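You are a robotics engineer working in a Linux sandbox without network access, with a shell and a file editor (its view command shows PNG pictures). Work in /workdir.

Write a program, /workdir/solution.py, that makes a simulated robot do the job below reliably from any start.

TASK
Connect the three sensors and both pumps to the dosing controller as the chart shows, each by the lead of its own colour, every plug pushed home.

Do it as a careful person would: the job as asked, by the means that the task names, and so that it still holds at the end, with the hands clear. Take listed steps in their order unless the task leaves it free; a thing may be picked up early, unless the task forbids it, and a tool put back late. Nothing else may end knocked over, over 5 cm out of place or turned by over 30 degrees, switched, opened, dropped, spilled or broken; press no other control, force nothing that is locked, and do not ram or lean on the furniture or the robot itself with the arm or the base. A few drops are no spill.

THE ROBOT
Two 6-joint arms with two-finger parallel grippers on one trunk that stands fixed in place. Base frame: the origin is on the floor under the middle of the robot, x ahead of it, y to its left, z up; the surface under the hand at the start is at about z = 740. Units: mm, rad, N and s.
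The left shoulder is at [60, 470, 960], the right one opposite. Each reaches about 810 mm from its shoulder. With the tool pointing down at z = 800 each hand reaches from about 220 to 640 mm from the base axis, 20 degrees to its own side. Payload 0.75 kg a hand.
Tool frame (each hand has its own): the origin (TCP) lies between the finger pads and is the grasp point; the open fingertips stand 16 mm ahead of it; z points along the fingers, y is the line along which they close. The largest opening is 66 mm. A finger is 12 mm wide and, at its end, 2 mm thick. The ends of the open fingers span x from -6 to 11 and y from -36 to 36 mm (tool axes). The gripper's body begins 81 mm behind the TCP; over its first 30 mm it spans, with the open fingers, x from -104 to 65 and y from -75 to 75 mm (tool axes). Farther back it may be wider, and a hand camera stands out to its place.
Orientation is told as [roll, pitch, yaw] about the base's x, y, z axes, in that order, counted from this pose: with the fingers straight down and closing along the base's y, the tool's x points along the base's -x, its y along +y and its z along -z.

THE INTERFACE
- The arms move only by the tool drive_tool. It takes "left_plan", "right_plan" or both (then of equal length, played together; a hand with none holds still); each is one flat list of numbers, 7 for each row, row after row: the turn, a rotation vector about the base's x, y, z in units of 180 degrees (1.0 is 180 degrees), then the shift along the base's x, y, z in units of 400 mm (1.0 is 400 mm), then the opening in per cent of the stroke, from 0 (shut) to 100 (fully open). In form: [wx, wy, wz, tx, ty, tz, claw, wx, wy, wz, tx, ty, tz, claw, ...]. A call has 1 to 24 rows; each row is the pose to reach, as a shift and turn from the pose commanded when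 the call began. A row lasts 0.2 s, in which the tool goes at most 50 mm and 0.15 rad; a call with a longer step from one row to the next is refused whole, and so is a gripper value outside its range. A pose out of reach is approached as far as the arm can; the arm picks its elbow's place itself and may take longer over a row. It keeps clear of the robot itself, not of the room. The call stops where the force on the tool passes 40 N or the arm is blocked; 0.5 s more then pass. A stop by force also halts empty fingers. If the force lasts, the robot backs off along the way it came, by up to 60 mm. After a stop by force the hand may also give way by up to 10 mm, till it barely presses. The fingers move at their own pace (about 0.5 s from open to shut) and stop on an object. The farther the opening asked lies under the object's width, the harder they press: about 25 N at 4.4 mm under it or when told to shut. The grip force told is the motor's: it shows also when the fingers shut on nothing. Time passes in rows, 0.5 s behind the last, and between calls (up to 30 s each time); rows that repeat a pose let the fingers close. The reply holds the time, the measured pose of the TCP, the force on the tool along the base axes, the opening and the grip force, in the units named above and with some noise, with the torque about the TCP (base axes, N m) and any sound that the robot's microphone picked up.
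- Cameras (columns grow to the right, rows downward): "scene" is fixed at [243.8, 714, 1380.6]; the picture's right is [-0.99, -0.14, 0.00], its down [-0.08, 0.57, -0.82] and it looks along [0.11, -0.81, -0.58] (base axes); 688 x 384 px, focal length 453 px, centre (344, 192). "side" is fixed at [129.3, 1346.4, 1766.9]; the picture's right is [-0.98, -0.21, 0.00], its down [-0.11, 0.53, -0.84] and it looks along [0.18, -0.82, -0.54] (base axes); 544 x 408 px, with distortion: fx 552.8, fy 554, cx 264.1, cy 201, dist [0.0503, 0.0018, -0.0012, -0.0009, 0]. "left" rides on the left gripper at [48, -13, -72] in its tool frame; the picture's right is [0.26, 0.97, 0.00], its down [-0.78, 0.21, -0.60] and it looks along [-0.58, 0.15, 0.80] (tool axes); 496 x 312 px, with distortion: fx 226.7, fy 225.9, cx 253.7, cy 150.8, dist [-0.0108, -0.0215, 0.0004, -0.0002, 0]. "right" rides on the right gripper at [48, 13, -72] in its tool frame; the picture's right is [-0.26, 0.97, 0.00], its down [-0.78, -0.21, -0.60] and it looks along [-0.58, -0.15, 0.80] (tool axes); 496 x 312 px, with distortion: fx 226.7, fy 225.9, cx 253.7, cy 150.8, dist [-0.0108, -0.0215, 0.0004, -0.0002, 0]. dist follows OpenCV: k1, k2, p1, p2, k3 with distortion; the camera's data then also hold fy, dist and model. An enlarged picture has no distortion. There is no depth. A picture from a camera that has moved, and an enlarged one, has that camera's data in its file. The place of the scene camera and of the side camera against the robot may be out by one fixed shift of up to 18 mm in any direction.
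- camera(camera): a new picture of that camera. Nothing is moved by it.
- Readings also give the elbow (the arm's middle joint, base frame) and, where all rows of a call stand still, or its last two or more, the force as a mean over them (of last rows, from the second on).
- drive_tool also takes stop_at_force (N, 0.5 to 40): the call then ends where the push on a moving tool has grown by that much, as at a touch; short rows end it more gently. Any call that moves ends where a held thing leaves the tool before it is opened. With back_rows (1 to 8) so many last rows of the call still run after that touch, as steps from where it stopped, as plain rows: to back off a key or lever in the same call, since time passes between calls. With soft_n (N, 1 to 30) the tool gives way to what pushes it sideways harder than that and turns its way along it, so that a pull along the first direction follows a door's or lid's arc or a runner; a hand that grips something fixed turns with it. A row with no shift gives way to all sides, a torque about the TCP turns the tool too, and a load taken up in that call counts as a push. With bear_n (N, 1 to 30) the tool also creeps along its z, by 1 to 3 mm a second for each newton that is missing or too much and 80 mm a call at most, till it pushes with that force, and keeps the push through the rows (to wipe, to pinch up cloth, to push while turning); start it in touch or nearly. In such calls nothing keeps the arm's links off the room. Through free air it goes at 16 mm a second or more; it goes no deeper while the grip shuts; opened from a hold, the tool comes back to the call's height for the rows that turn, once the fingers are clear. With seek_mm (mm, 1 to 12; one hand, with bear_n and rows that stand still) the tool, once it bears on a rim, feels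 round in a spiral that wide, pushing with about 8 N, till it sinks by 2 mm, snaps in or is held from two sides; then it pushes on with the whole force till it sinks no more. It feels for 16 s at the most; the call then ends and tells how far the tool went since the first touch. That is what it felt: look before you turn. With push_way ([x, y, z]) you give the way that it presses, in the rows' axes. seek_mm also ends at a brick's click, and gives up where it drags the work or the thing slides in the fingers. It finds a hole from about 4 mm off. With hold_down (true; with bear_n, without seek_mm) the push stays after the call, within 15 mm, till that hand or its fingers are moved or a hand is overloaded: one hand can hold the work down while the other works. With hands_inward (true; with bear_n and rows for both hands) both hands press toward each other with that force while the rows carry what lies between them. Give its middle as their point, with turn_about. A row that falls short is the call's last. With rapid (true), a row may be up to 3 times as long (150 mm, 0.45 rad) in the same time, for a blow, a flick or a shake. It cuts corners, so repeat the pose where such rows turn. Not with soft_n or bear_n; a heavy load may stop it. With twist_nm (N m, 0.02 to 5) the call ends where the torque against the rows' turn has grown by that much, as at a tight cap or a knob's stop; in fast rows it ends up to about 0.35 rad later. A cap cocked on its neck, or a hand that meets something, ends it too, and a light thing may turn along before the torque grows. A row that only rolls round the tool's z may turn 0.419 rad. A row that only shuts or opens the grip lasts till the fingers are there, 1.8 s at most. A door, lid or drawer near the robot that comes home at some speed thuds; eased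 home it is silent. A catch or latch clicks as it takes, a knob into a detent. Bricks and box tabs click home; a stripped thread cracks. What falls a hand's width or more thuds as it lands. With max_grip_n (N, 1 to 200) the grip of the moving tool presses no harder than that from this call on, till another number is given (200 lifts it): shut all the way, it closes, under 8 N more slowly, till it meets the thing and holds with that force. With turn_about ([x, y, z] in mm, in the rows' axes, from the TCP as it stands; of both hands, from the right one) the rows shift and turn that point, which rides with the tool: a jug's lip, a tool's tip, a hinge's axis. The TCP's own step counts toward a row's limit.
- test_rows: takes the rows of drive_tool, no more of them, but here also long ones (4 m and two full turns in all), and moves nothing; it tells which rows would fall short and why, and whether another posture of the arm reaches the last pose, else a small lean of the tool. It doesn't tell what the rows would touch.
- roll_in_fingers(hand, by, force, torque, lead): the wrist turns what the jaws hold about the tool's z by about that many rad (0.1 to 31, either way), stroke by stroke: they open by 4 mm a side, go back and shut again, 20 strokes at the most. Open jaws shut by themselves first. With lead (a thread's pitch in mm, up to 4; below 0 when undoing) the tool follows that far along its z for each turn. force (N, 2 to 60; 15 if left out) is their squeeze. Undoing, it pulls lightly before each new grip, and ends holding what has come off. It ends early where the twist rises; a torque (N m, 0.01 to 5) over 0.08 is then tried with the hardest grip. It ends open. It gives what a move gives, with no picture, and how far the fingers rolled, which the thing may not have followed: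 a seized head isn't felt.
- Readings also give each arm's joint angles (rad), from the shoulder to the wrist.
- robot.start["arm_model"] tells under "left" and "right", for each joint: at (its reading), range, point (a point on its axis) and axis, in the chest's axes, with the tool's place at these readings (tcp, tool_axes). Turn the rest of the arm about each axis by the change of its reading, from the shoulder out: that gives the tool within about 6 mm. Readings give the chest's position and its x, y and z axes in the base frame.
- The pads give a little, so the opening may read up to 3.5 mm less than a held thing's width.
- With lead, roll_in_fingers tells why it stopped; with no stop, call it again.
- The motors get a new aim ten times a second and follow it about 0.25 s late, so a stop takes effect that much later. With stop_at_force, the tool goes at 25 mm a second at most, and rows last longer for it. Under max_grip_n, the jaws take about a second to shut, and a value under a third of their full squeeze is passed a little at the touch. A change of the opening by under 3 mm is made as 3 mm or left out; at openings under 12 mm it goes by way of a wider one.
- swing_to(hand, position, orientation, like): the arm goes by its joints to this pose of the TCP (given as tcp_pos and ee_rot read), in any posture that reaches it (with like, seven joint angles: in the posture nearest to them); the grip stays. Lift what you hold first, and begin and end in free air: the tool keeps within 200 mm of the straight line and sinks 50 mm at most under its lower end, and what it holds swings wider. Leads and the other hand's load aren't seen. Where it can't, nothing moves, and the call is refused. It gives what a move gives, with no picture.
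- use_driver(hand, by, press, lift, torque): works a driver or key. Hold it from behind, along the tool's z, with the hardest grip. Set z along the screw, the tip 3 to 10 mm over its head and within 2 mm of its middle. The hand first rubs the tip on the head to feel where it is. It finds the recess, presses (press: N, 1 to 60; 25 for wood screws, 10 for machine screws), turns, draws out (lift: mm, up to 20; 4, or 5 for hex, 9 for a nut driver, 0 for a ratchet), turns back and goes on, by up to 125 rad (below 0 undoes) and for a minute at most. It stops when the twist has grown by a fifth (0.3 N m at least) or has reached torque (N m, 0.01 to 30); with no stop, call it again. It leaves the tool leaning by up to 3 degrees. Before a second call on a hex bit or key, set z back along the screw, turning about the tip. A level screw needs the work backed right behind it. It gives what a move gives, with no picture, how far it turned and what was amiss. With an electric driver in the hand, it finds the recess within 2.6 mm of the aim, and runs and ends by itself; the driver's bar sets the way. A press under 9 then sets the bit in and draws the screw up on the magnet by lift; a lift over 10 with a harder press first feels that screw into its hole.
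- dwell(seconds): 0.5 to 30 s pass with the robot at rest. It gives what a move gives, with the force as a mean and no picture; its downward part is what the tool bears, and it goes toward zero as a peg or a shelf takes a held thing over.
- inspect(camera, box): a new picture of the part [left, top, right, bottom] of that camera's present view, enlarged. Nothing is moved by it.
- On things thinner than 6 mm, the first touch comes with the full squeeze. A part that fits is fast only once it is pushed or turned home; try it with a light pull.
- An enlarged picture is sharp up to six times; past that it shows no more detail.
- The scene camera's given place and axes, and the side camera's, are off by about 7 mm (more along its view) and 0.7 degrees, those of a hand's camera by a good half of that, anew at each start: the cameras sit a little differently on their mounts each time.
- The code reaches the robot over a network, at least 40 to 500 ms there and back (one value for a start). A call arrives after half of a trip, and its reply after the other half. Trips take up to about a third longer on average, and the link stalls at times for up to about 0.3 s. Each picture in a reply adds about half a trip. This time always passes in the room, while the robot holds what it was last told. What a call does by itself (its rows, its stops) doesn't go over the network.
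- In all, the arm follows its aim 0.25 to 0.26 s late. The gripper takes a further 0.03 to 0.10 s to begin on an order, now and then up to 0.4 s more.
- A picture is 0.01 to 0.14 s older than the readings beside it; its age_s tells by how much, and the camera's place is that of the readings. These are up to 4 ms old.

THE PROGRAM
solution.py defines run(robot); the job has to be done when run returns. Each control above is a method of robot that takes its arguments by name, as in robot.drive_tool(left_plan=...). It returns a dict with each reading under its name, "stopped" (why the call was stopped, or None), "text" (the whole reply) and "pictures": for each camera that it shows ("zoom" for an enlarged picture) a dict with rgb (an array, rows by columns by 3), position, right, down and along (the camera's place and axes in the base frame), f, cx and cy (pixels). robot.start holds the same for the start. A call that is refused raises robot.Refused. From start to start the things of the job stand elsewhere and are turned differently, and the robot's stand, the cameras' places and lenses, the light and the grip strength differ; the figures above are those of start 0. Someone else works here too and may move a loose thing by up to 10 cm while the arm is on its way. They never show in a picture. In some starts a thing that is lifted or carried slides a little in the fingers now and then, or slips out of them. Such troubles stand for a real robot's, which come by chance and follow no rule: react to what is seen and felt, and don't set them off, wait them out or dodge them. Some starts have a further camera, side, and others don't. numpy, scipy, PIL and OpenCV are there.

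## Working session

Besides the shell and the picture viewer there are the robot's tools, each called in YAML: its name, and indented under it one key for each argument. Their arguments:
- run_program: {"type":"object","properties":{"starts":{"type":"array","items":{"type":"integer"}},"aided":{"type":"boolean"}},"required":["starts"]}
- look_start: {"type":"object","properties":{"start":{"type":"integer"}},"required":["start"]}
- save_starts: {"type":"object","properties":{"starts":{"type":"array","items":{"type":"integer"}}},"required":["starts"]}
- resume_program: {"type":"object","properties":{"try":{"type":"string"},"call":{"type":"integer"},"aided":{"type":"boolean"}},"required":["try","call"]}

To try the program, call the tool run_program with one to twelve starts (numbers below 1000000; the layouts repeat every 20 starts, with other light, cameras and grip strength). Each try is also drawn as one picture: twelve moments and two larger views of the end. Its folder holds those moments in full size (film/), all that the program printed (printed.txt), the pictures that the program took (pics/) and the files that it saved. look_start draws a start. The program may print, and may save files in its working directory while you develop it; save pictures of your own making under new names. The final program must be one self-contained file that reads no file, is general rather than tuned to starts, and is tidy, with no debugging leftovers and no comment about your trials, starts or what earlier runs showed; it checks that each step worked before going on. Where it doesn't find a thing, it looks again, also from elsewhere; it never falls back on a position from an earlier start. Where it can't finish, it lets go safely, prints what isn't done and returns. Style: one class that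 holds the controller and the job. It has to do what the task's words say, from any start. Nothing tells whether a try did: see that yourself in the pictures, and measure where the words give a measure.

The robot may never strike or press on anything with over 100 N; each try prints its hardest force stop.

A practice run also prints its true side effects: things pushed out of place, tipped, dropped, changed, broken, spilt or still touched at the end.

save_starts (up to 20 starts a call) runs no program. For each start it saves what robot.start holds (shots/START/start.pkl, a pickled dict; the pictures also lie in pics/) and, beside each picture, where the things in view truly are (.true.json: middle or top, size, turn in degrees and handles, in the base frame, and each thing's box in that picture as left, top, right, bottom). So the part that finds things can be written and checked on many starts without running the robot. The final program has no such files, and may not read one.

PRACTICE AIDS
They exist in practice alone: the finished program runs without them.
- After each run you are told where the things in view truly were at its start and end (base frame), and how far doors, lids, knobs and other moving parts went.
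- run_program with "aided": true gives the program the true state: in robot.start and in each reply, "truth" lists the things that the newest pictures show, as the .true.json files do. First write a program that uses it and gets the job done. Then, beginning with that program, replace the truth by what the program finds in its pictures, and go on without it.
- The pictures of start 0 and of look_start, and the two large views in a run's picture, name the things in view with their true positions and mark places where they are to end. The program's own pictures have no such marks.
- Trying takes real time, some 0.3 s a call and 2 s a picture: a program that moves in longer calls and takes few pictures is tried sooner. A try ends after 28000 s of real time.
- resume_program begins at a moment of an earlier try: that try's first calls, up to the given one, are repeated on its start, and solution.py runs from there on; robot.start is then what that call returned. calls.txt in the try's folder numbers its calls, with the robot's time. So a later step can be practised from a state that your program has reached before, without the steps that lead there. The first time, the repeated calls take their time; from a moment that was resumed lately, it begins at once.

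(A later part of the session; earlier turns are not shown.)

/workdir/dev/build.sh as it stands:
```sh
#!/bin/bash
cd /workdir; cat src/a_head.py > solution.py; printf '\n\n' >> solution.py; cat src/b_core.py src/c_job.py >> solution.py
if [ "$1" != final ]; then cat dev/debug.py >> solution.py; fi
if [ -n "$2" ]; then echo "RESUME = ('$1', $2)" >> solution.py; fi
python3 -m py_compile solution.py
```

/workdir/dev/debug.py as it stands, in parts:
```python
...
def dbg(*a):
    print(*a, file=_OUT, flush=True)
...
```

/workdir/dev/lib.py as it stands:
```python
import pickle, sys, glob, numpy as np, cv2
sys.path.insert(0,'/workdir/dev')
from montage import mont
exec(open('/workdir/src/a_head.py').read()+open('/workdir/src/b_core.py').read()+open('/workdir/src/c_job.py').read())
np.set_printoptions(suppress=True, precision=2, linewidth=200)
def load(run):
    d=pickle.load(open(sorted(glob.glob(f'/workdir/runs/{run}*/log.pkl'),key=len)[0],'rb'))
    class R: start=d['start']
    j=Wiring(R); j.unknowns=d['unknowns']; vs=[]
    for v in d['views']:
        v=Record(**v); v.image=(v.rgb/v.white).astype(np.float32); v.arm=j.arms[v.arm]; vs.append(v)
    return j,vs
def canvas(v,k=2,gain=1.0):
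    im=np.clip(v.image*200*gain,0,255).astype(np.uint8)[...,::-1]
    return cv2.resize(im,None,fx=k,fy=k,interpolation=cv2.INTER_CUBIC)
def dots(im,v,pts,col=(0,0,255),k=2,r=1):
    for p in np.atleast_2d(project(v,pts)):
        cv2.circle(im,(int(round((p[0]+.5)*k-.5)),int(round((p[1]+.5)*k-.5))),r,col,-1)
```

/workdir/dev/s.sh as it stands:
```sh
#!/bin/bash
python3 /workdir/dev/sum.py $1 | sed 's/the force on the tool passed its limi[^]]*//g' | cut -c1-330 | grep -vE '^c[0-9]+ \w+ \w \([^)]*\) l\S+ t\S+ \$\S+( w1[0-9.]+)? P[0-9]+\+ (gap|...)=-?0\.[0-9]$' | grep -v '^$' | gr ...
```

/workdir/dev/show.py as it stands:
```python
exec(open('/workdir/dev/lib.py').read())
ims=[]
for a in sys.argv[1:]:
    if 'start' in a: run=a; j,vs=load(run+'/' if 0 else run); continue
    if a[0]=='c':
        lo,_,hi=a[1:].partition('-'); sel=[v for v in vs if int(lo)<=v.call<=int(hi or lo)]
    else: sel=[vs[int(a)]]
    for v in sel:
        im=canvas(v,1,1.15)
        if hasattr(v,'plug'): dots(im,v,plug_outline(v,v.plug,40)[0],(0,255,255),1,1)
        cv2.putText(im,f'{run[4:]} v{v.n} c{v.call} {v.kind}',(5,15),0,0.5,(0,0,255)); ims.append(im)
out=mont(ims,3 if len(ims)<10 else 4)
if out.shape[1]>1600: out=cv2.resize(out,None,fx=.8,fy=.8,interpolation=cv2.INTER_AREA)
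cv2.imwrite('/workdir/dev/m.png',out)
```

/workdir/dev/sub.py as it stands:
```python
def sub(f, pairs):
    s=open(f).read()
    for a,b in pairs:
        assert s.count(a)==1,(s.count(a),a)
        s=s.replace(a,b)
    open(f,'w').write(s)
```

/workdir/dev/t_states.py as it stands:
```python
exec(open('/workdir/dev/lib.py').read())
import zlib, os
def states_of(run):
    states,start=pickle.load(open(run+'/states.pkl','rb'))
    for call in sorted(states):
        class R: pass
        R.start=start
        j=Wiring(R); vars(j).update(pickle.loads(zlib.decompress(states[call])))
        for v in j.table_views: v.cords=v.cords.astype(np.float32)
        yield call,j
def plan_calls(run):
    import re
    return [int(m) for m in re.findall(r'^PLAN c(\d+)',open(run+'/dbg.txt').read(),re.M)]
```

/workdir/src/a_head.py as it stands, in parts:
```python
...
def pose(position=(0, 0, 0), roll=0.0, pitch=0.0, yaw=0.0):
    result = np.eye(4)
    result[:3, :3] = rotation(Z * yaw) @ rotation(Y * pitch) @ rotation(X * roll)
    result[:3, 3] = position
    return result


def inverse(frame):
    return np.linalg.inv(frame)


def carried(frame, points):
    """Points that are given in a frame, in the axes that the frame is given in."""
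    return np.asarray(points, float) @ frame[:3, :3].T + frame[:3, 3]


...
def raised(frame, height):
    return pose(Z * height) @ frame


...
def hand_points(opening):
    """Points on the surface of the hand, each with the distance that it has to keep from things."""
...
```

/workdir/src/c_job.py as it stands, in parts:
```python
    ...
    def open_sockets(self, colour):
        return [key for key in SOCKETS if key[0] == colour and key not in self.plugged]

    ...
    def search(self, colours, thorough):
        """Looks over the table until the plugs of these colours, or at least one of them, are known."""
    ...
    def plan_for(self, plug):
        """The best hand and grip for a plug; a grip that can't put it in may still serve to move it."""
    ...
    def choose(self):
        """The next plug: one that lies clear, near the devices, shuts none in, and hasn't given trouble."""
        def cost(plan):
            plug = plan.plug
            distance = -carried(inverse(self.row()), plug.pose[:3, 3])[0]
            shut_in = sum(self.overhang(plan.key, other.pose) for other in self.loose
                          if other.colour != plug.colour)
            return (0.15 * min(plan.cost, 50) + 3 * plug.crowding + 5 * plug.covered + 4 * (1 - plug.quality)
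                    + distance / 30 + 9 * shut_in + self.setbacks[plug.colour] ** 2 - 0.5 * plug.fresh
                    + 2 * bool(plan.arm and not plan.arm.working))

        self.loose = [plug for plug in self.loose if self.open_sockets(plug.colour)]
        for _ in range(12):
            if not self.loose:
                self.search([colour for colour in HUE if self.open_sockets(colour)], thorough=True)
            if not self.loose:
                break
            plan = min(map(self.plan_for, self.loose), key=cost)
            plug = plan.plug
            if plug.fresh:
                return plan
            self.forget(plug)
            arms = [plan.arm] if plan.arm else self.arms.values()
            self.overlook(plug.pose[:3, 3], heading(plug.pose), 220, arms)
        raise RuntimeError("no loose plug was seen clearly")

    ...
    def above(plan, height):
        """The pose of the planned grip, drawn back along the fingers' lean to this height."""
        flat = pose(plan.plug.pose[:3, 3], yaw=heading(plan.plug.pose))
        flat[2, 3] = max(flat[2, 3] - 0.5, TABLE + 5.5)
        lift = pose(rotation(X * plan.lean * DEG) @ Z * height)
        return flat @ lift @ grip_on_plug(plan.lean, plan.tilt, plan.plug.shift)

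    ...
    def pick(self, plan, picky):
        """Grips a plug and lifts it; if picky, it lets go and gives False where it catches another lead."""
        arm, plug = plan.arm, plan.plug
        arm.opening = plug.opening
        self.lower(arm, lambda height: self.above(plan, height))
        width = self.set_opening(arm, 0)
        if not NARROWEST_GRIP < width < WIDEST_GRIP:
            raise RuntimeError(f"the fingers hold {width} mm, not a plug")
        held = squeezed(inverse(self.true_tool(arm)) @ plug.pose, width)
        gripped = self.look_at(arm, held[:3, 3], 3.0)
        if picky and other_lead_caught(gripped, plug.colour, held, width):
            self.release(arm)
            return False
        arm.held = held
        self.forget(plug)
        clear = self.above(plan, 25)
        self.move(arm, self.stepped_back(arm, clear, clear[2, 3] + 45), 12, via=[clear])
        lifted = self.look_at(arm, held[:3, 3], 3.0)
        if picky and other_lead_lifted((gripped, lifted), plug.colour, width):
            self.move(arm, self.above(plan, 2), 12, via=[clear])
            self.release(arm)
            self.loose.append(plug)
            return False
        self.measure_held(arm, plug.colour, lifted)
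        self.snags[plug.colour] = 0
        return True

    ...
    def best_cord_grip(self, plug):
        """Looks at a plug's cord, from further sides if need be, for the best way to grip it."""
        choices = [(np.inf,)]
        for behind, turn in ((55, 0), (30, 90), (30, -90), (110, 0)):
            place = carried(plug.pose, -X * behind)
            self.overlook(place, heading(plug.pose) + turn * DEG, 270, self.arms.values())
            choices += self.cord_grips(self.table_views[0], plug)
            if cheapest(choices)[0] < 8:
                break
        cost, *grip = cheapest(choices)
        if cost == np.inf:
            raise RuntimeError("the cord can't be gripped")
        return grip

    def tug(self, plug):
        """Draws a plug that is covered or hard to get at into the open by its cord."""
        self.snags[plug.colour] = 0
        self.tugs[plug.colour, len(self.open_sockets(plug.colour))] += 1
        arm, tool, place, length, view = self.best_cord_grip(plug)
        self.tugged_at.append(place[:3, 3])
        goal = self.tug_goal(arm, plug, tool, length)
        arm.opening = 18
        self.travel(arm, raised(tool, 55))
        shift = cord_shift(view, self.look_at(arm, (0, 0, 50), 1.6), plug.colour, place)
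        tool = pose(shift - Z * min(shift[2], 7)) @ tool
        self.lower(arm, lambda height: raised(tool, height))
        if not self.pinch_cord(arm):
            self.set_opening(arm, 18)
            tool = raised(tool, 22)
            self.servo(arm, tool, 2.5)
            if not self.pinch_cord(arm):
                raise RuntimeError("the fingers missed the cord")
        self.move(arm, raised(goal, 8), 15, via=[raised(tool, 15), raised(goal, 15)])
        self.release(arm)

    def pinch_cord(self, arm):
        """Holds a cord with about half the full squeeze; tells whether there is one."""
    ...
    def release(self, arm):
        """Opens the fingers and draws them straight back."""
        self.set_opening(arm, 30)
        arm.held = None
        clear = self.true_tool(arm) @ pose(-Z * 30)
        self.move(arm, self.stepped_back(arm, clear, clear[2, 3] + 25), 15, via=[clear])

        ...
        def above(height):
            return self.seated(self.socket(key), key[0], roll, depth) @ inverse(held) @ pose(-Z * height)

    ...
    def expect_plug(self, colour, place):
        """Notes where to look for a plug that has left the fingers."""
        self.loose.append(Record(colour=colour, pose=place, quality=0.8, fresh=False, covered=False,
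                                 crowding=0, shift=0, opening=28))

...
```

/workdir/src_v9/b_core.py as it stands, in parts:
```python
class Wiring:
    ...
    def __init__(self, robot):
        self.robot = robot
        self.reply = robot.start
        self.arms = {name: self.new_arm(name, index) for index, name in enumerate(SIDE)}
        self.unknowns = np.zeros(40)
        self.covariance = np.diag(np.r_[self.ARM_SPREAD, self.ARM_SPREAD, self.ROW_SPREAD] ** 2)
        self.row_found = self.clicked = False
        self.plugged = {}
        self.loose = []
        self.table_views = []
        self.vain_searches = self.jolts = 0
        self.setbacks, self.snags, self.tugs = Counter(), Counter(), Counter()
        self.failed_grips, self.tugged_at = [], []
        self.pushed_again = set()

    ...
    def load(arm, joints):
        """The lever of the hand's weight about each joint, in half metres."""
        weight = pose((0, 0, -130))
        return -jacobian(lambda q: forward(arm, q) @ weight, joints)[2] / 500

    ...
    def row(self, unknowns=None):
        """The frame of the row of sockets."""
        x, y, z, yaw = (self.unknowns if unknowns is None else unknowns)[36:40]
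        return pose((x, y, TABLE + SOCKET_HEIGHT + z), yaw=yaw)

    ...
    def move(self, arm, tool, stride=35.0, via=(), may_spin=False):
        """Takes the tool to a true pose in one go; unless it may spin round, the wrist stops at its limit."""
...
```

```bash
cd /workdir && python3 dev/show.py 061_start8039 c30-50 c259-272 c388-425; awk '/PLAN c33 /,/PLAN c1/' runs/061_start8039/dbg.txt | head -24 | cut -c1-210; awk '/PLAN c261/,/XX/' runs/061_start8039/dbg.txt | grep -v "    move" | cut -c1-200;  awk '/PLAN c380/,/PLAN c410/' runs/061_start8039/dbg.txt | grep -v "    move" | cut -c1-200
```

```text
PLAN c33 t46.1 red right re(497,31,747 h96 q0.89 c0.0*) lean -32 tilt 17 cost 9.0
    move right c34 t50.2 to [462.7  23.8 801.8] err [-4.9  1.6  0. ] [-0.3  0.1  2. ] F [-7.5, -10.9, 3.8] 
  close v15 re(497,28,748 h97 q0.89 c0.0*) 0 28
    move right c36 t52.3 to [472.3  22.2 787.9] err [ 2.2 -1.1  1.4] [-0.3 -0.4  0.2] F [-9.1, -11.9, 3.4] 
    move right c37 t53.3 to [479.6  23.1 776. ] err [-3.1  1.4 -2.1] [0.1 0.7 0.1] F [-9.4, -11.4, 3.9] 
    move right c38 t54.4 to [479.6  23.1 776. ] err [ 0.1 -0.9 -2.2] [ 0.1  0.2 -0.2] F [10.5, 14.3, -5.8] 
    move right c39 t56.3 to [484.4  23.6 768.4] err [-0.5  1.4  1.2] [0.2 0.  0. ] F [-9.7, -12.7, 5.0] 
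    move right c40 t57.5 to [488.   24.1 762.4] err [ 2.8 -0.   4.7] [ 0.4 -0.2 -0.2] F [-7.6, -10.6, 7.4] 
    move right c41 t58.8 to [488.   24.1 762.4] err [3.  0.4 4.4] [ 0.1 -0.8  0.4] F [3.0, 1.9, 7.1] 
  jaws 0 -> 0.0 21.5
XX c42 t60.3 pick: the fingers hold 0.0 mm, not a plug
  jaws 30 -> 28.8 0.1
    move right c44 t63.8 to [469.7  13.3 814.2] err [-3.2  2.1 -6.2] [-0.3  0.9  0.3] F [8.6, 12.1, -7.1] via
    move right c45 t66.9 to [436.4 -38.7 863.8] err [ 3.3 -4.9 -6.2] [-1.9 -0.3 -1.4] F [-1.2, -0.6, -6.0] 
  table v16 bl(316,169,746 h-92 q1.00 c0.0) bl(275,178,746 h-90 q0.88 c0.0) ye(387,78,748 h-120 q0.90 c0.0) ye(352,99,748 h-120 q0.84 c0.0) gr(434,172,746 h-90 q1.00 c0.4) gr(474,172,746 h-89 q0.98 c0.0) pu(456
PLAN c46 t66.9 rec right re(445,20,746 h94 q0.99 c0.0*) lean -8 tilt 27 cost 1.8
    move right c47 t71.1 to [437.   14.7 806.7] err [-3.9 -2.5 -5.3] [-0.8  1.1 -0.2] F [-9.5, -10.8, 3.8] 
  close v17 re(445,19,748 h95 q0.99 c0.1*) -3 28
    move right c49 t72.6 to [439.9  11.1 790.8] err [ 0.7 -0.1 -0.2] [-0.3 -0.2  0.5] F [-6.6, -5.9, 3.7] 
    move right c50 t73.7 to [441.9  11.3 777. ] err [1.  0.8 2. ] [ 0.2 -0.1  0.2] F [-10.9, -10.9, 4.2] 
    move right c51 t75.0 to [443.1  11.4 768.1] err [1.8 1.6 2.7] [ 0.5 -0.5 -0.1] F [-2.3, -3.0, 3.6] 
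    move right c52 t76.3 to [444.1  11.4 761.1] err [-0.2  0.2  1.5] [ 0.  0. -0.] F [-13.9, -11.9, 6.2] 
  jaws 0 -> 12.8 29.9
    move right c55 t80.4 to [427.1  11.2 830.9] err [ 1.1 -0.1 -3.4] [-0.4  0.2 -0.7] F [11.7, 12.5, -5.4] via
PLAN c261 t378.7 red None re(519,31,749 h82 q0.81 c0.0*) None
 TUG c261 re(519,31,749 h82 q0.81 c0.0*)
  table v63 bl(280,182,745 h-88 q0.99 c0.0) gr(438,174,746 h-91 q0.47 c0.0) pu(343,18,747 h62 q0.87 c0.0*) re(519,31,749 h82 q0.81 c0.0*)
  cord grips v63 2 best inf [523.   -6.9 743. ] 40
  table v64 bl(280,186,746 h-85 q0.85 c0.0) gr(438,174,746 h-91 q0.47 c0.0) pu(343,17,746 h61 q0.86 c0.0*) re(519,31,749 h82 q0.81 c0.0*)
  cord grips v64 5 best inf [517.7  -8.5 743. ] 40
  table v65 bl(280,186,746 h-85 q0.85 c0.0) gr(437,175,745 h-91 q0.83 c0.0*) pu(343,17,746 h61 q0.86 c0.0*) re(518,30,749 h84 q0.88 c0.0*)
  cord grips v65 12 best inf [516.3  -8.6 743. ] 40
  table v66 bl(280,186,746 h-85 q0.85 c0.0) gr(437,175,745 h-91 q0.83 c0.0*) pu(343,17,746 h61 q0.86 c0.0*) re(518,30,749 h84 q0.88 c0.0*)
  cord grips v66 10 best inf [514.2  -8.6 743. ] 40
XX c270 t394.9 tug: the cord can't be gripped
PLAN c380 t561.8 red None re(520,32,747 h82 q0.59 c0.2*) None
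 TUG c380 re(520,32,747 h82 q0.59 c0.2*)
  table v89 re(520,32,747 h82 q0.59 c0.2*)
  cord grips v89 8 best inf [517.8  -7.7 743. ] 40
  table v90
  cord grips v90 6 best inf [516.4  -7.7 743. ] 40
  table v91 re(520,31,748 h85 q0.65 c0.0*)
  cord grips v91 11 best inf [516.4  -7.7 743. ] 40
  table v92 re(520,31,748 h85 q0.65 c0.0*)
  cord grips v92 10 best inf [515.   -7.6 743. ] 40
XX c388 t572.2 tug: the cord can't be gripped
  table v93 re(519,32,748 h80 q0.61 c0.0*)
PLAN c390 t575.1 red None re(519,32,748 h80 q0.61 c0.0*) None
 TUG c390 re(519,32,748 h80 q0.61 c0.0*)
  table v94 re(519,32,748 h80 q0.61 c0.0*)
  cord grips v94 3 best inf [524.6  -5.4 743. ] 40
  table v95
  cord grips v95 7 best inf [517.5  -8.  743. ] 40
  table v96 re(519,30,748 h84 q0.79 c0.0*)
  cord grips v96 13 best 15.2 [ 470.5 -193.7  743. ] 232
  table v97 re(519,30,748 h84 q0.79 c0.0*)
  cord grips v97 11 best inf [513.4 -24.  743. ] 56
  tug right [ 467.  -193.1  757.4] to [ 407.  -223.1  757.4] length 232
  cord shift v98 [-0.  0.  0.]
  jaws 1.4 -> 3.6 10.6
  jaws 30 -> 30.4 0.0
  table v99 re(495,-24,747 h71 q0.99 c0.0*)
PLAN c410 t603.3 red left re(495,-24,747 h71 q0.99 c0.0*) lean -32 tilt 2 cost 24.0
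```

View /workdir/dev/m.png

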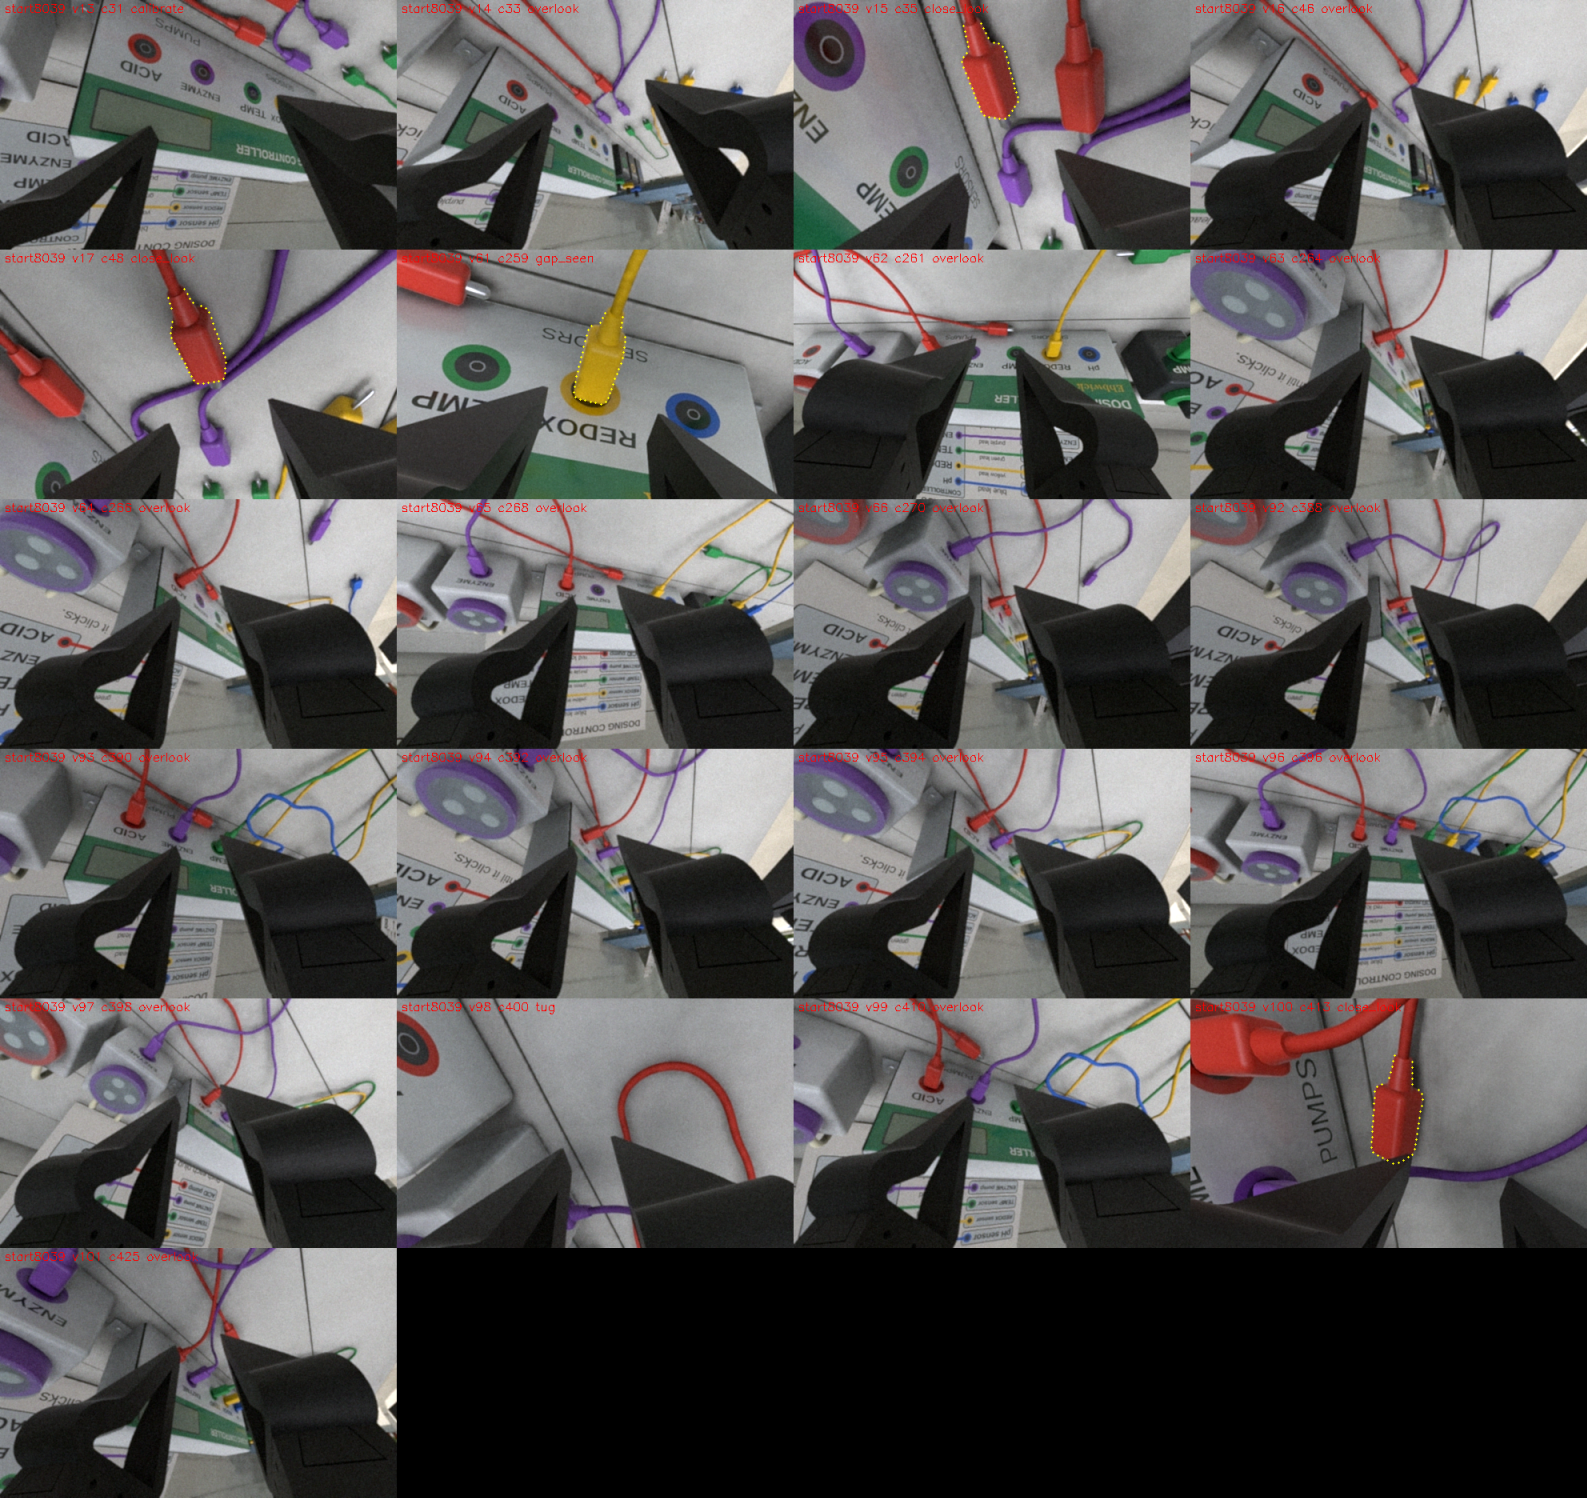

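```bash
cd /workdir && awk '/PLAN c365/,/PLAN c377/' runs/061_start8017/dbg.txt | cut -c1-250; python3 dev/show.py 061_start8017 c363-380; cat > dev/t61.py <<'EOF'
exec(open('/workdir/dev/t_states.py').read())
for run in sys.argv[1:]:
  n=0; out=[]
  for call,j in states_of(run):
    if any(a.held is not None for a in j.arms.values()): continue
    n+=1
    if n>1: break
    for p in j.loose:
        if not j.open_sockets(p.colour): continue
        plan=j.plan_for(p); d=-carried(inverse(j.row()),p.pose[:3,3])[0]
        if plan.arm is None or d>90: continue
        pts=carried(j.above(plan,0),hand_points(p.opening)[:,:3])
        near=min(np.linalg.norm(pts-o.pose[:3,3],axis=1).min() for o in j.loose if o is not p)
        out.append(f"{plan.key[0][:2]}{plan.key[1][0]} d{d:.0f} pc{plan.cost:.0f} l{plan.lean} n{near:.0f}")
  print(run[-9:],' | '.join(out))
EOF
python3 dev/t61.py runs/061_* runs/059_start700*
```

```text
PLAN c365 t501.7 grd left gr(400,206,747 h2 q0.55 c1.6C*) lean 0 tilt 22 cost 0.1
    move left c366 t506.1 to [390.2 206.  806.4] err [-10.1   1.3  -2.8] [ 0.2 -0.3 -1.5] F [1.8, -3.4, 5.0] 
  close v87 gr(402,207,752 h-2 q0.55 c0.6*) 3 21
    move left c368 t507.6 to [400.7 206.9 793.1] err [-0.8  1.6 -1.5] [ 0.   0.4 -0.1] F [-10.1, 7.3, 4.5] 
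    move left c369 t508.5 to [400.7 206.9 779.1] err [ 0.4 -0.7  0.9] [ 0.1 -0.1 -0.2] F [-7.6, 6.7, 7.9] 
    move left c370 t509.9 to [400.7 206.9 770.1] err [ 1.4 -2.9  4. ] [-1.  -0.7  0.3] F [2.9, -4.5, 10.3] 
    move left c371 t511.1 to [400.7 206.9 763.1] err [ 1.8 -2.4  3.1] [-0.5 -0.2 -0.2] F [-7.9, 5.6, 11.8] 
  !! c372 t512.0 ['stopped in row 1 (left hand): the force on the tool passed its limit at 52 N (the readings are from after the stop); the commanded pose is now the measured one']
  jaws 0 -> 3.0 30.7
XX c373 t513.2 pick: the fingers hold 3.0 mm, not a plug
  jaws 30 -> 30.0 0.2
    move left c375 t516.5 to [386.6 201.2 824. ] err [ 1.2  0.4 -3.1] [-0.   0.4  0.9] F [9.2, -7.5, -6.9] via
    move left c376 t519.0 to [401.  201.  888.3] err [-0.1  0.6 -9.9] [0.2 1.2 0.9] F [-13.5, 7.5, -1.0] 
  table v88 gr(422,218,747 h-5 q0.82 c1.7C*)
PLAN c377 t519.0 grd left gr(422,218,747 h-5 q0.82 c1.7C*) lean 8 tilt 32 cost 1.1
start8010 grd d74 pc5 l16 n17 | red d63 pc7 l-24 n14
start8011 grd d72 pc2 l8 n23 | red d37 pc12 l-32 n12 | rec d75 pc3 l-16 n26
start8012 grd d83 pc1 l0 n21 | red d84 pc1 l0 n21
start8013 grc d85 pc6 l16 n25 | grd d49 pc17 l24 n14 | red d41 pc7 l-24 n15 | rec d78 pc1 l0 n22
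start8014 grd d59 pc3 l16 n17
start8015 grc d89 pc4 l16 n25 | grd d56 pc9 l32 n12
start8016 yed d75 pc2 l8 n20 | grd d51 pc9 l24 n17 | rec d61 pc3 l-8 n24 | red d24 pc8 l-24 n15
start8017 grd d32 pc19 l32 n12 | grc d75 pc2 l8 n26 | rec d79 pc3 l-16 n25 | red d46 pc16 l-16 n17
start8018 grd d88 pc1 l0 n22 | red d40 pc17 l-24 n14 | rec d76 pc3 l-16 n26
start8019 grd d58 pc4 l16 n17 | puc d79 pc5 l-16 n25 | pud d39 pc10 l-32 n11 | rec d69 pc3 l-16 n24 | red d28 pc9 l-32 n11
start8021 grc d82 pc4 l16 n26 | grd d49 pc11 l32 n12
start8039 grd d54 pc4 l16 n17 | puc d74 pc6 l-16 n25 | pud d34 pc12 l-32 n12 | rec d73 pc3 l-16 n21 | red d36 pc20 l-32 n9
start7000 grd d45 pc3 l16 n18 | grc d83 pc3 l0 n23 | red d54 pc3 l-16 n17
start7002 grd d58 pc3 l8 n20 | rec d69 pc5 l-24 n26 | red d32 pc19 l-24 n14
start7005 grd d79 pc3 l16 n17
start7006 bld d78 pc1 l8 n24 | grc d81 pc3 l8 n24 | grd d42 pc11 l32 n12
start7007 grd d63 pc2 l8 n20 | red d76 pc1 l0 n21
```

View /workdir/dev/m.png

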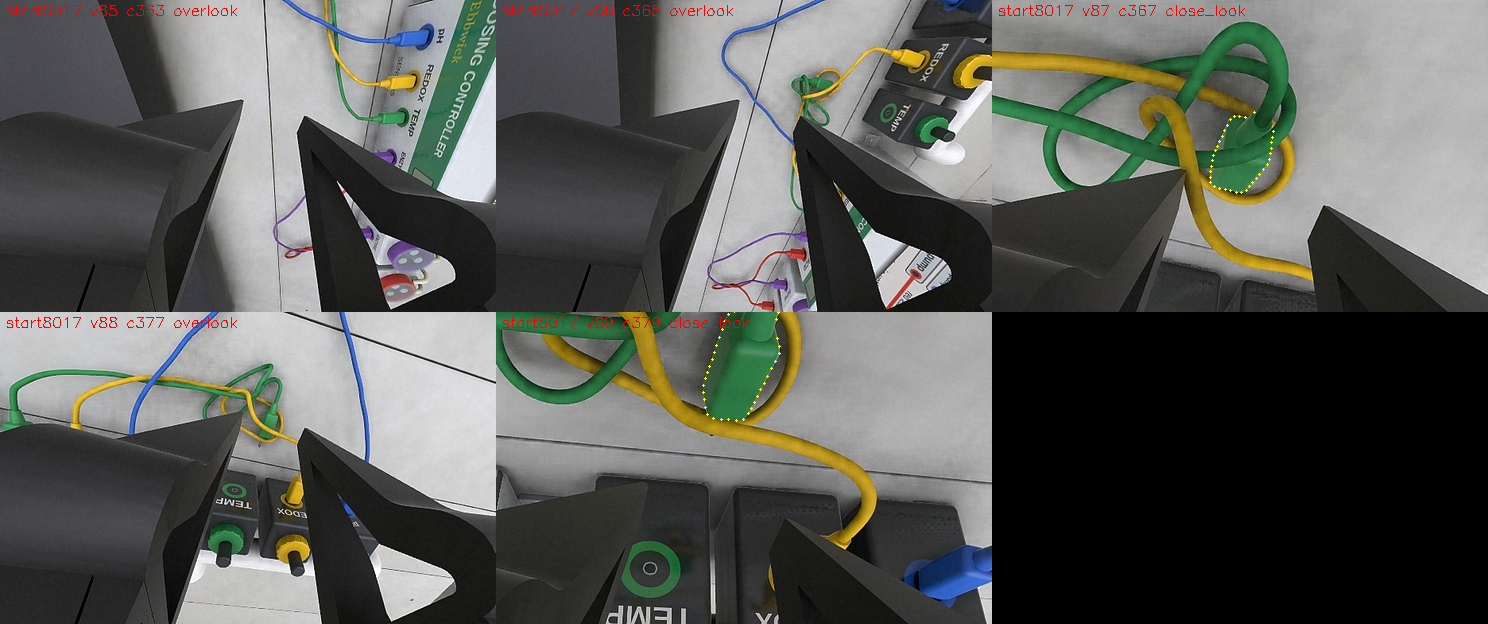

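```bash
cd /workdir && cat > dev/t62.py <<'EOF'
import glob,re,numpy as np,collections
st=collections.defaultdict(list)
for f in sorted(glob.glob('runs/0[3-6]*/dbg.txt')):
    if int(f[5:8])<37: continue
    txt=open(f).read(); start=int(f.split('start')[1].split('/')[0])
    blocks=re.split(r'(?m)^(?=PLAN |CHECK)',txt); table=''
    for i,b in enumerate(blocks):
        if i and b.startswith('PLAN'):
            m=re.match(r'PLAN c(\d+) \S+ (\w+) (\w+) \w\w\((-?\d+),(-?\d+),[^)]*\) lean (-?\d+) tilt (-?\d+) cost (\S+)',b)
            if m and abs(int(m[6]))>=24 and ' TUG' not in b[:b.find('jaws')]:
                x,y=int(m[4]),int(m[5])
                others=[(int(a),int(c)) for a,c in re.findall(r'\w\w\((-?\d+),(-?\d+),',table)]
                nb=any(15<np.hypot(a-x,c-y)<52 for a,c in others)
                w=re.search(r'jaws 0 -> (\S+)',b)
                xx=re.search(r'XX c\d+ \S+ (.*)',b)
                out='XX' if xx else 'LAY' if ' LAY' in b else 'trouble' if ('SHED' in b or 'AGAIN' in b) else 'ok'
                st[start%20,m[2],abs(int(m[6])),nb].append(out+('w' if w and float(w[1])>14.3 else ''))
        t=re.findall(r'  table v\d+(.*)',b)
        if t: table=t[-1]
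for k in sorted(st): print(k,dict(collections.Counter(st[k])))
for lean in (24,32):
  for nb in (False,True):
    print(lean,nb,collections.Counter(o for k in st if k[2:]==(lean,nb) for o in st[k]))
EOF
python3 dev/t62.py
```

```text
(1, 'grd', 24, False) {'okw': 2, 'ok': 1}
(1, 'grd', 32, True) {'okw': 1, 'ok': 1}
(1, 'red', 24, False) {'okw': 3}
(2, 'red', 32, True) {'okw': 4, 'ok': 1}
(3, 'grd', 24, True) {'okw': 4}
(4, 'blc', 32, False) {'okw': 1}
(4, 'grd', 24, True) {'okw': 4}
(4, 'pud', 24, False) {'okw': 1}
(6, 'grd', 32, False) {'LAYw': 1, 'okw': 1}
(6, 'grd', 32, True) {'okw': 1}
(8, 'grd', 24, True) {'XXw': 2, 'okw': 1, 'ok': 1}
(8, 'red', 32, True) {'okw': 3, 'troublew': 1}
(10, 'grd', 24, True) {'okw': 4, 'ok': 1}
(10, 'red', 24, False) {'okw': 4}
(10, 'red', 24, True) {'okw': 1}
(11, 'grc', 24, False) {'ok': 1}
(11, 'red', 32, True) {'okw': 5}
(13, 'grd', 32, True) {'okw': 3, 'ok': 1, 'XXw': 1, 'troublew': 2}
(13, 'red', 24, True) {'okw': 3}
(15, 'grd', 32, False) {'XXw': 1}
(15, 'grd', 32, True) {'okw': 2, 'XX': 2, 'XXw': 1}
(16, 'grd', 24, True) {'ok': 2, 'okw': 2}
(16, 'red', 24, True) {'okw': 3, 'ok': 2}
(17, 'blc', 24, False) {'ok': 1}
(17, 'grd', 24, False) {'LAYw': 6}
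(17, 'grd', 24, True) {'LAYw': 2}
(17, 'grd', 32, False) {'okw': 1}
(17, 'red', 24, False) {'okw': 1, 'ok': 1}
(17, 'red', 32, True) {'troublew': 2}
(18, 'rec', 24, True) {'okw': 4}
(18, 'red', 24, False) {'ok': 1, 'LAYw': 1, 'okw': 1}
(18, 'red', 32, False) {'okw': 2}
(18, 'red', 32, True) {'LAYw': 1}
(19, 'puc', 24, True) {'okw': 1, 'ok': 2}
(19, 'pud', 24, False) {'LAY': 4, 'LAYw': 1}
(19, 'pud', 24, True) {'LAY': 1}
(19, 'pud', 32, False) {'XXw': 1, 'LAYw': 2}
(19, 'pud', 32, True) {'okw': 1, 'LAY': 1}
(19, 'red', 24, False) {'okw': 1}
(19, 'red', 32, False) {'okw': 5, 'XX': 1}
(19, 'red', 32, True) {'okw': 10, 'XXw': 2, 'XX': 1}
24 False Counter({'okw': 13, 'LAYw': 8, 'ok': 5, 'LAY': 4})
24 True Counter({'okw': 27, 'ok': 8, 'XXw': 2, 'LAYw': 2, 'LAY': 1})
32 False Counter({'okw': 10, 'LAYw': 3, 'XXw': 2, 'XX': 1})
32 True Counter({'okw': 30, 'troublew': 5, 'XXw': 4, 'ok': 3, 'XX': 3, 'LAY': 1, 'LAYw': 1})
```

```bash
cd /workdir && python3 - <<'EOF'
exec(open('dev/sub.py').read())
sub('src/c_job.py',[
('''((55, 0), (30, 90), (30, -90), (110, 0)):''','''((55, 0), (30, 90), (30, -90), (130, 90), (130, -90)):'''),
('''        """The next plug: one that lies clear, near the devices, shuts none in, and hasn't given trouble."""
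''','''        """The next plug: one that lies clear, shuts none in and hasn't given trouble.

        Those near the devices come first, and with them a lead that was just moved into the open.
        """
'''),
('''            distance = -carried(inverse(self.row()), plug.pose[:3, 3])[0]
''','''            distance = -carried(inverse(self.row()), plug.pose[:3, 3])[0] * (plug.colour != self.last_moved)
'''),
('''        self.move(arm, raised(goal, 8), 15, via=[raised(tool, 15), raised(goal, 15)])
        self.release(arm)
''','''        self.move(arm, raised(goal, 8), 15, via=[raised(tool, 15), raised(goal, 15)])
        self.release(arm)
        self.last_moved = plug.colour
'''),
('''        self.release(arm)
        self.expect_plug(key[0], place)
''','''        self.release(arm)
        self.expect_plug(key[0], place)
        self.last_moved = key[0]
''')])
sub('src/b_core.py',[('''        self.loose = []
''','''        self.loose = []
        self.last_moved = None
''')])
EOF
awk 'length>112' src/*.py; python3 - <<'EOF'
import pickle
for r in ('061_start8039','061_start8017'):
    s,_=pickle.load(open(f'/workdir/runs/{r}/states.pkl','rb')); print(sorted(s))
EOF
sed -n 255,261p runs/061_start8039/calls.txt; grep -n "PLAN" runs/061_start8039/dbg.txt | cut -c1-110
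```

```text
[31, 44, 56, 77, 91, 110, 128, 142, 161, 175, 194, 207, 227, 239, 259, 270, 283, 305, 319, 344, 345, 358, 378, 388, 408, 422, 435, 454, 503]
[37, 49, 71, 84, 101, 115, 136, 155, 170, 190, 205, 227, 240, 262, 275, 297, 311, 329, 342, 361, 375, 386, 402, 421, 440, 477]
255 372.5 s drive_tool
256 374.0 s drive_tool
257 376.0 s drive_tool
258 376.2 s inspect
259 378.7 s drive_tool
260 378.8 s inspect
261 383.4 s drive_tool
33:PLAN c33 t46.1 red right re(497,31,747 h96 q0.89 c0.0*) lean -32 tilt 17 cost 9.0
48:PLAN c46 t66.9 rec right re(445,20,746 h94 q0.99 c0.0*) lean -8 tilt 27 cost 1.8
88:PLAN c80 t120.2 grd left gr(477,175,747 h-90 q1.00 c0.0*) lean 16 tilt 17 cost 5.1
125:PLAN c112 t162.2 pud left pu(499,96,745 h90 q0.99 c0.0*) lean -32 tilt 22 cost 21.4
144:PLAN c131 t195.8 yed left ye(389,77,746 h-120 q1.00 c0.0*) lean 0 tilt 22 cost 0.8
182:PLAN c164 t242.6 pud right pu(456,95,745 h79 q1.00 c0.0*) lean -16 tilt 32 cost 5.3
220:PLAN c197 t291.0 bld left bl(320,171,745 h-92 q1.00 c0.0*) lean 0 tilt 22 cost 1.0
257:PLAN c229 t335.6 yec left ye(356,103,746 h-116 q0.97 c0.0*) lean 0 tilt 22 cost 0.9
294:PLAN c261 t378.7 red None re(519,31,749 h82 q0.81 c0.0*) None
313:PLAN c273 t402.2 blc left bl(282,180,745 h-87 q1.00 c0.0*) lean -8 tilt 22 cost 1.4
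353:PLAN c307 t450.4 grc left gr(437,175,747 h-90 q0.85 c0.1*) lean 0 tilt 27 cost 0.5
402:PLAN c348 t516.2 puc right pu(347,14,745 h63 q1.00 c0.0*) lean 0 tilt 22 cost 2.4
439:PLAN c380 t561.8 red None re(520,32,747 h82 q0.59 c0.2*) None
456:PLAN c390 t575.1 red None re(519,32,748 h80 q0.61 c0.0*) None
483:PLAN c410 t603.3 red left re(495,-24,747 h71 q0.99 c0.0*) lean -32 tilt 2 cost 24.0
500:PLAN c425 t633.0 red right re(456,-3,747 h84 q0.58 c0.0C*) lean -16 tilt 27 cost 4.6
```

```bash
cd /workdir && sed -n 388,402p runs/061_start8039/dbg.txt | cut -c1-220; dev/build.sh 061_start8039 259; python3 dev/show.py 061_start8039 c338-349
```

```text
   press c338 f21g want [12.3 -0.  -0.5] tip [11.2 -0.1 -0.6] F [-0.8, 0.6, 2.4]
  !! c339 t495.5 ['heard: snap']
   press c339 f25g want [12.7 -0.1 -0.4] tip [15.9  0.1 -1. ] F [-24.6, 9.7, 5.6]
   press c340 f12g want [16.9  0.1 -0.8] tip [16.2  0.  -1. ] F [-27.9, 20.1, 10.3]
  PUSH True
  jaws 30 -> 19.9 0.1
    move left c343 t506.6 to [491.7  67.4 845.9] err [ -0.4   9.2 -15. ] [1.4 1.7 1. ] F [13.4, -10.0, -10.3] via
  rings v80 {'yec': 18, 'grc': 10, 'puc': 41} local [-0.4  0.   0.2] [ 0.  -0.1  0. ] row [529.4  57.9  -0.3] -0.1
 HOME v80 grc 0.2 q0.48 ring 10 [-0.2  0.7  0.1] [-2.8  0.2 -1.3]
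  !! c345 t509.4 ['stopped in row 4 (left hand): the force on the tool passed its limit at 40 N (the readings are from after the stop); the commanded pose is now the measured one']
XX c345 t509.4 move: stopped in row 4 (left hand): the force on the tool passed its limit at 40 N (the readings are from after the stop); the commanded pose is now the measured one
    move left c346 t512.9 to [ 250.  380. 1000.] err [-1.5 -2.9  9.3] [-1.1 -1.8 -1.1] F [7.7, -5.6, 2.8] 
    move right c347 t516.2 to [327.2 -21.4 878.1] err [-12.3  -1.9 -17.7] [-1.2  1.4  0.6] F [-7.5, -13.3, 0.8] 
  table v81 pu(347,14,745 h63 q1.00 c0.0*)
PLAN c348 t516.2 puc right pu(347,14,745 h63 q1.00 c0.0*) lean 0 tilt 22 cost 2.4
```

View /workdir/dev/m.png

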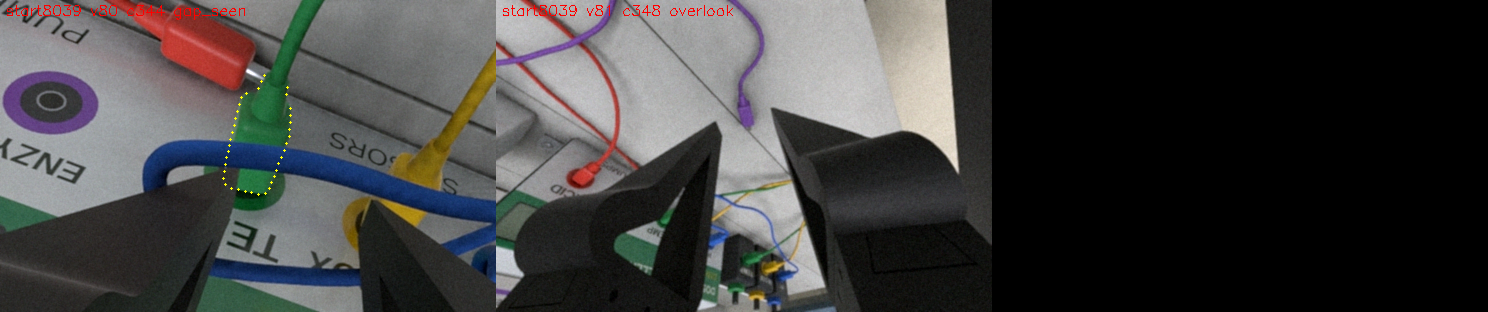

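resume_program:
  try: "061_start8039"
  call: 257

```text
start 8039: the program ran to its end; ended at 633 s after 181 calls; force stops 0; side effects: none; picture: runs/062_start8039/film.png
truly, at the start (base frame, mm): blue lead middle [304.0, 308.0, 743.0]; blue plug middle [282.0, 170.0, 747.0], turned -117.0 degrees; blue plug middle [322.0, 169.0, 747.0], turned -88.0 degrees; yellow lead middle [405.0, 217.0, 743.0]; yellow plug middle [355.0, 96.0, 747.0], turned -82.0 degrees; yellow plug middle [389.0, 76.0, 747.0], turned 74.0 degrees; green lead middle [458.0, 312.0, 743.0]; green plug middle [438.0, 173.0, 747.0], turned -102.0 degrees; green plug middle [478.0, 174.0, 747.0], turned -83.0 degrees; purple lead middle [416.0, -8.0, 743.0]; purple plug middle [459.0, 96.0, 747.0], turned 25.0 degrees; purple plug middle [499.0, 98.0, 747.0], turned 17.0 degrees; red lead middle [497.0, -107.0, 743.0]; red plug middle [460.0, 25.0, 747.0], turned 168.0 degrees; red plug middle [500.0, 30.0, 747.0], turned -134.0 degrees
truly, at the end (base frame, mm): blue lead middle [393.0, 263.0, 763.0]; blue plug middle [518.0, 150.0, 785.0], turned -32.0 degrees; blue plug middle [518.0, 375.0, 785.0], turned -90.0 degrees; yellow lead middle [401.0, 194.0, 765.0]; yellow plug middle [518.0, 105.0, 785.0], turned -86.0 degrees; yellow plug middle [518.0, 312.0, 785.0], turned -38.0 degrees; green lead middle [392.0, 171.0, 762.0]; green plug middle [518.0, 60.0, 785.0], turned 88.0 degrees; green plug middle [518.0, 249.0, 785.0], turned -79.0 degrees; purple lead middle [404.0, -83.0, 766.0]; purple plug middle [516.0, -160.0, 785.0], turned -100.0 degrees; purple plug middle [515.0, -1.0, 785.0], turned 94.0 degrees; red lead middle [426.0, -164.0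, 763.0]; red plug middle [516.0, -50.0, 785.0], turned 90.0 degrees; red plug middle [516.0, -255.0, 785.0], turned -88.0 degrees
all ten plugs are home
```

```bash
cd /workdir && dev/s.sh 062 | cut -c1-260; grep "cord grips" runs/062_start8039/dbg.txt; dev/build.sh dev
```

```text
===== 062_start8039
c3 red N (519,31 h83 c0.0) None [TUG c3 re(519,31,749 h83 q0.78 c0.0*)] [tug right [ 454.7 -202.   756.4] to [ 394.7 -202.   756.4] length 248]
c128 puc r (351,11 h82 c0.0) l0 t27 $2.3 P9+ gap=0.7 gap=0.2
END plugged 10 setbacks {'red': 1.5} calls 182 t 633.1 wall 632 cpu 20
  cord grips v1 8 best inf [517.6  -8.9 743. ] 40
  cord grips v2 8 best inf [516.2  -8.9 743. ] 40
  cord grips v3 11 best inf [516.2  -8.9 743. ] 40
  cord grips v4 11 best inf [514.8  -8.8 743. ] 40
  cord grips v5 14 best 13.9 [ 455.3 -203.5  743. ] 248
```

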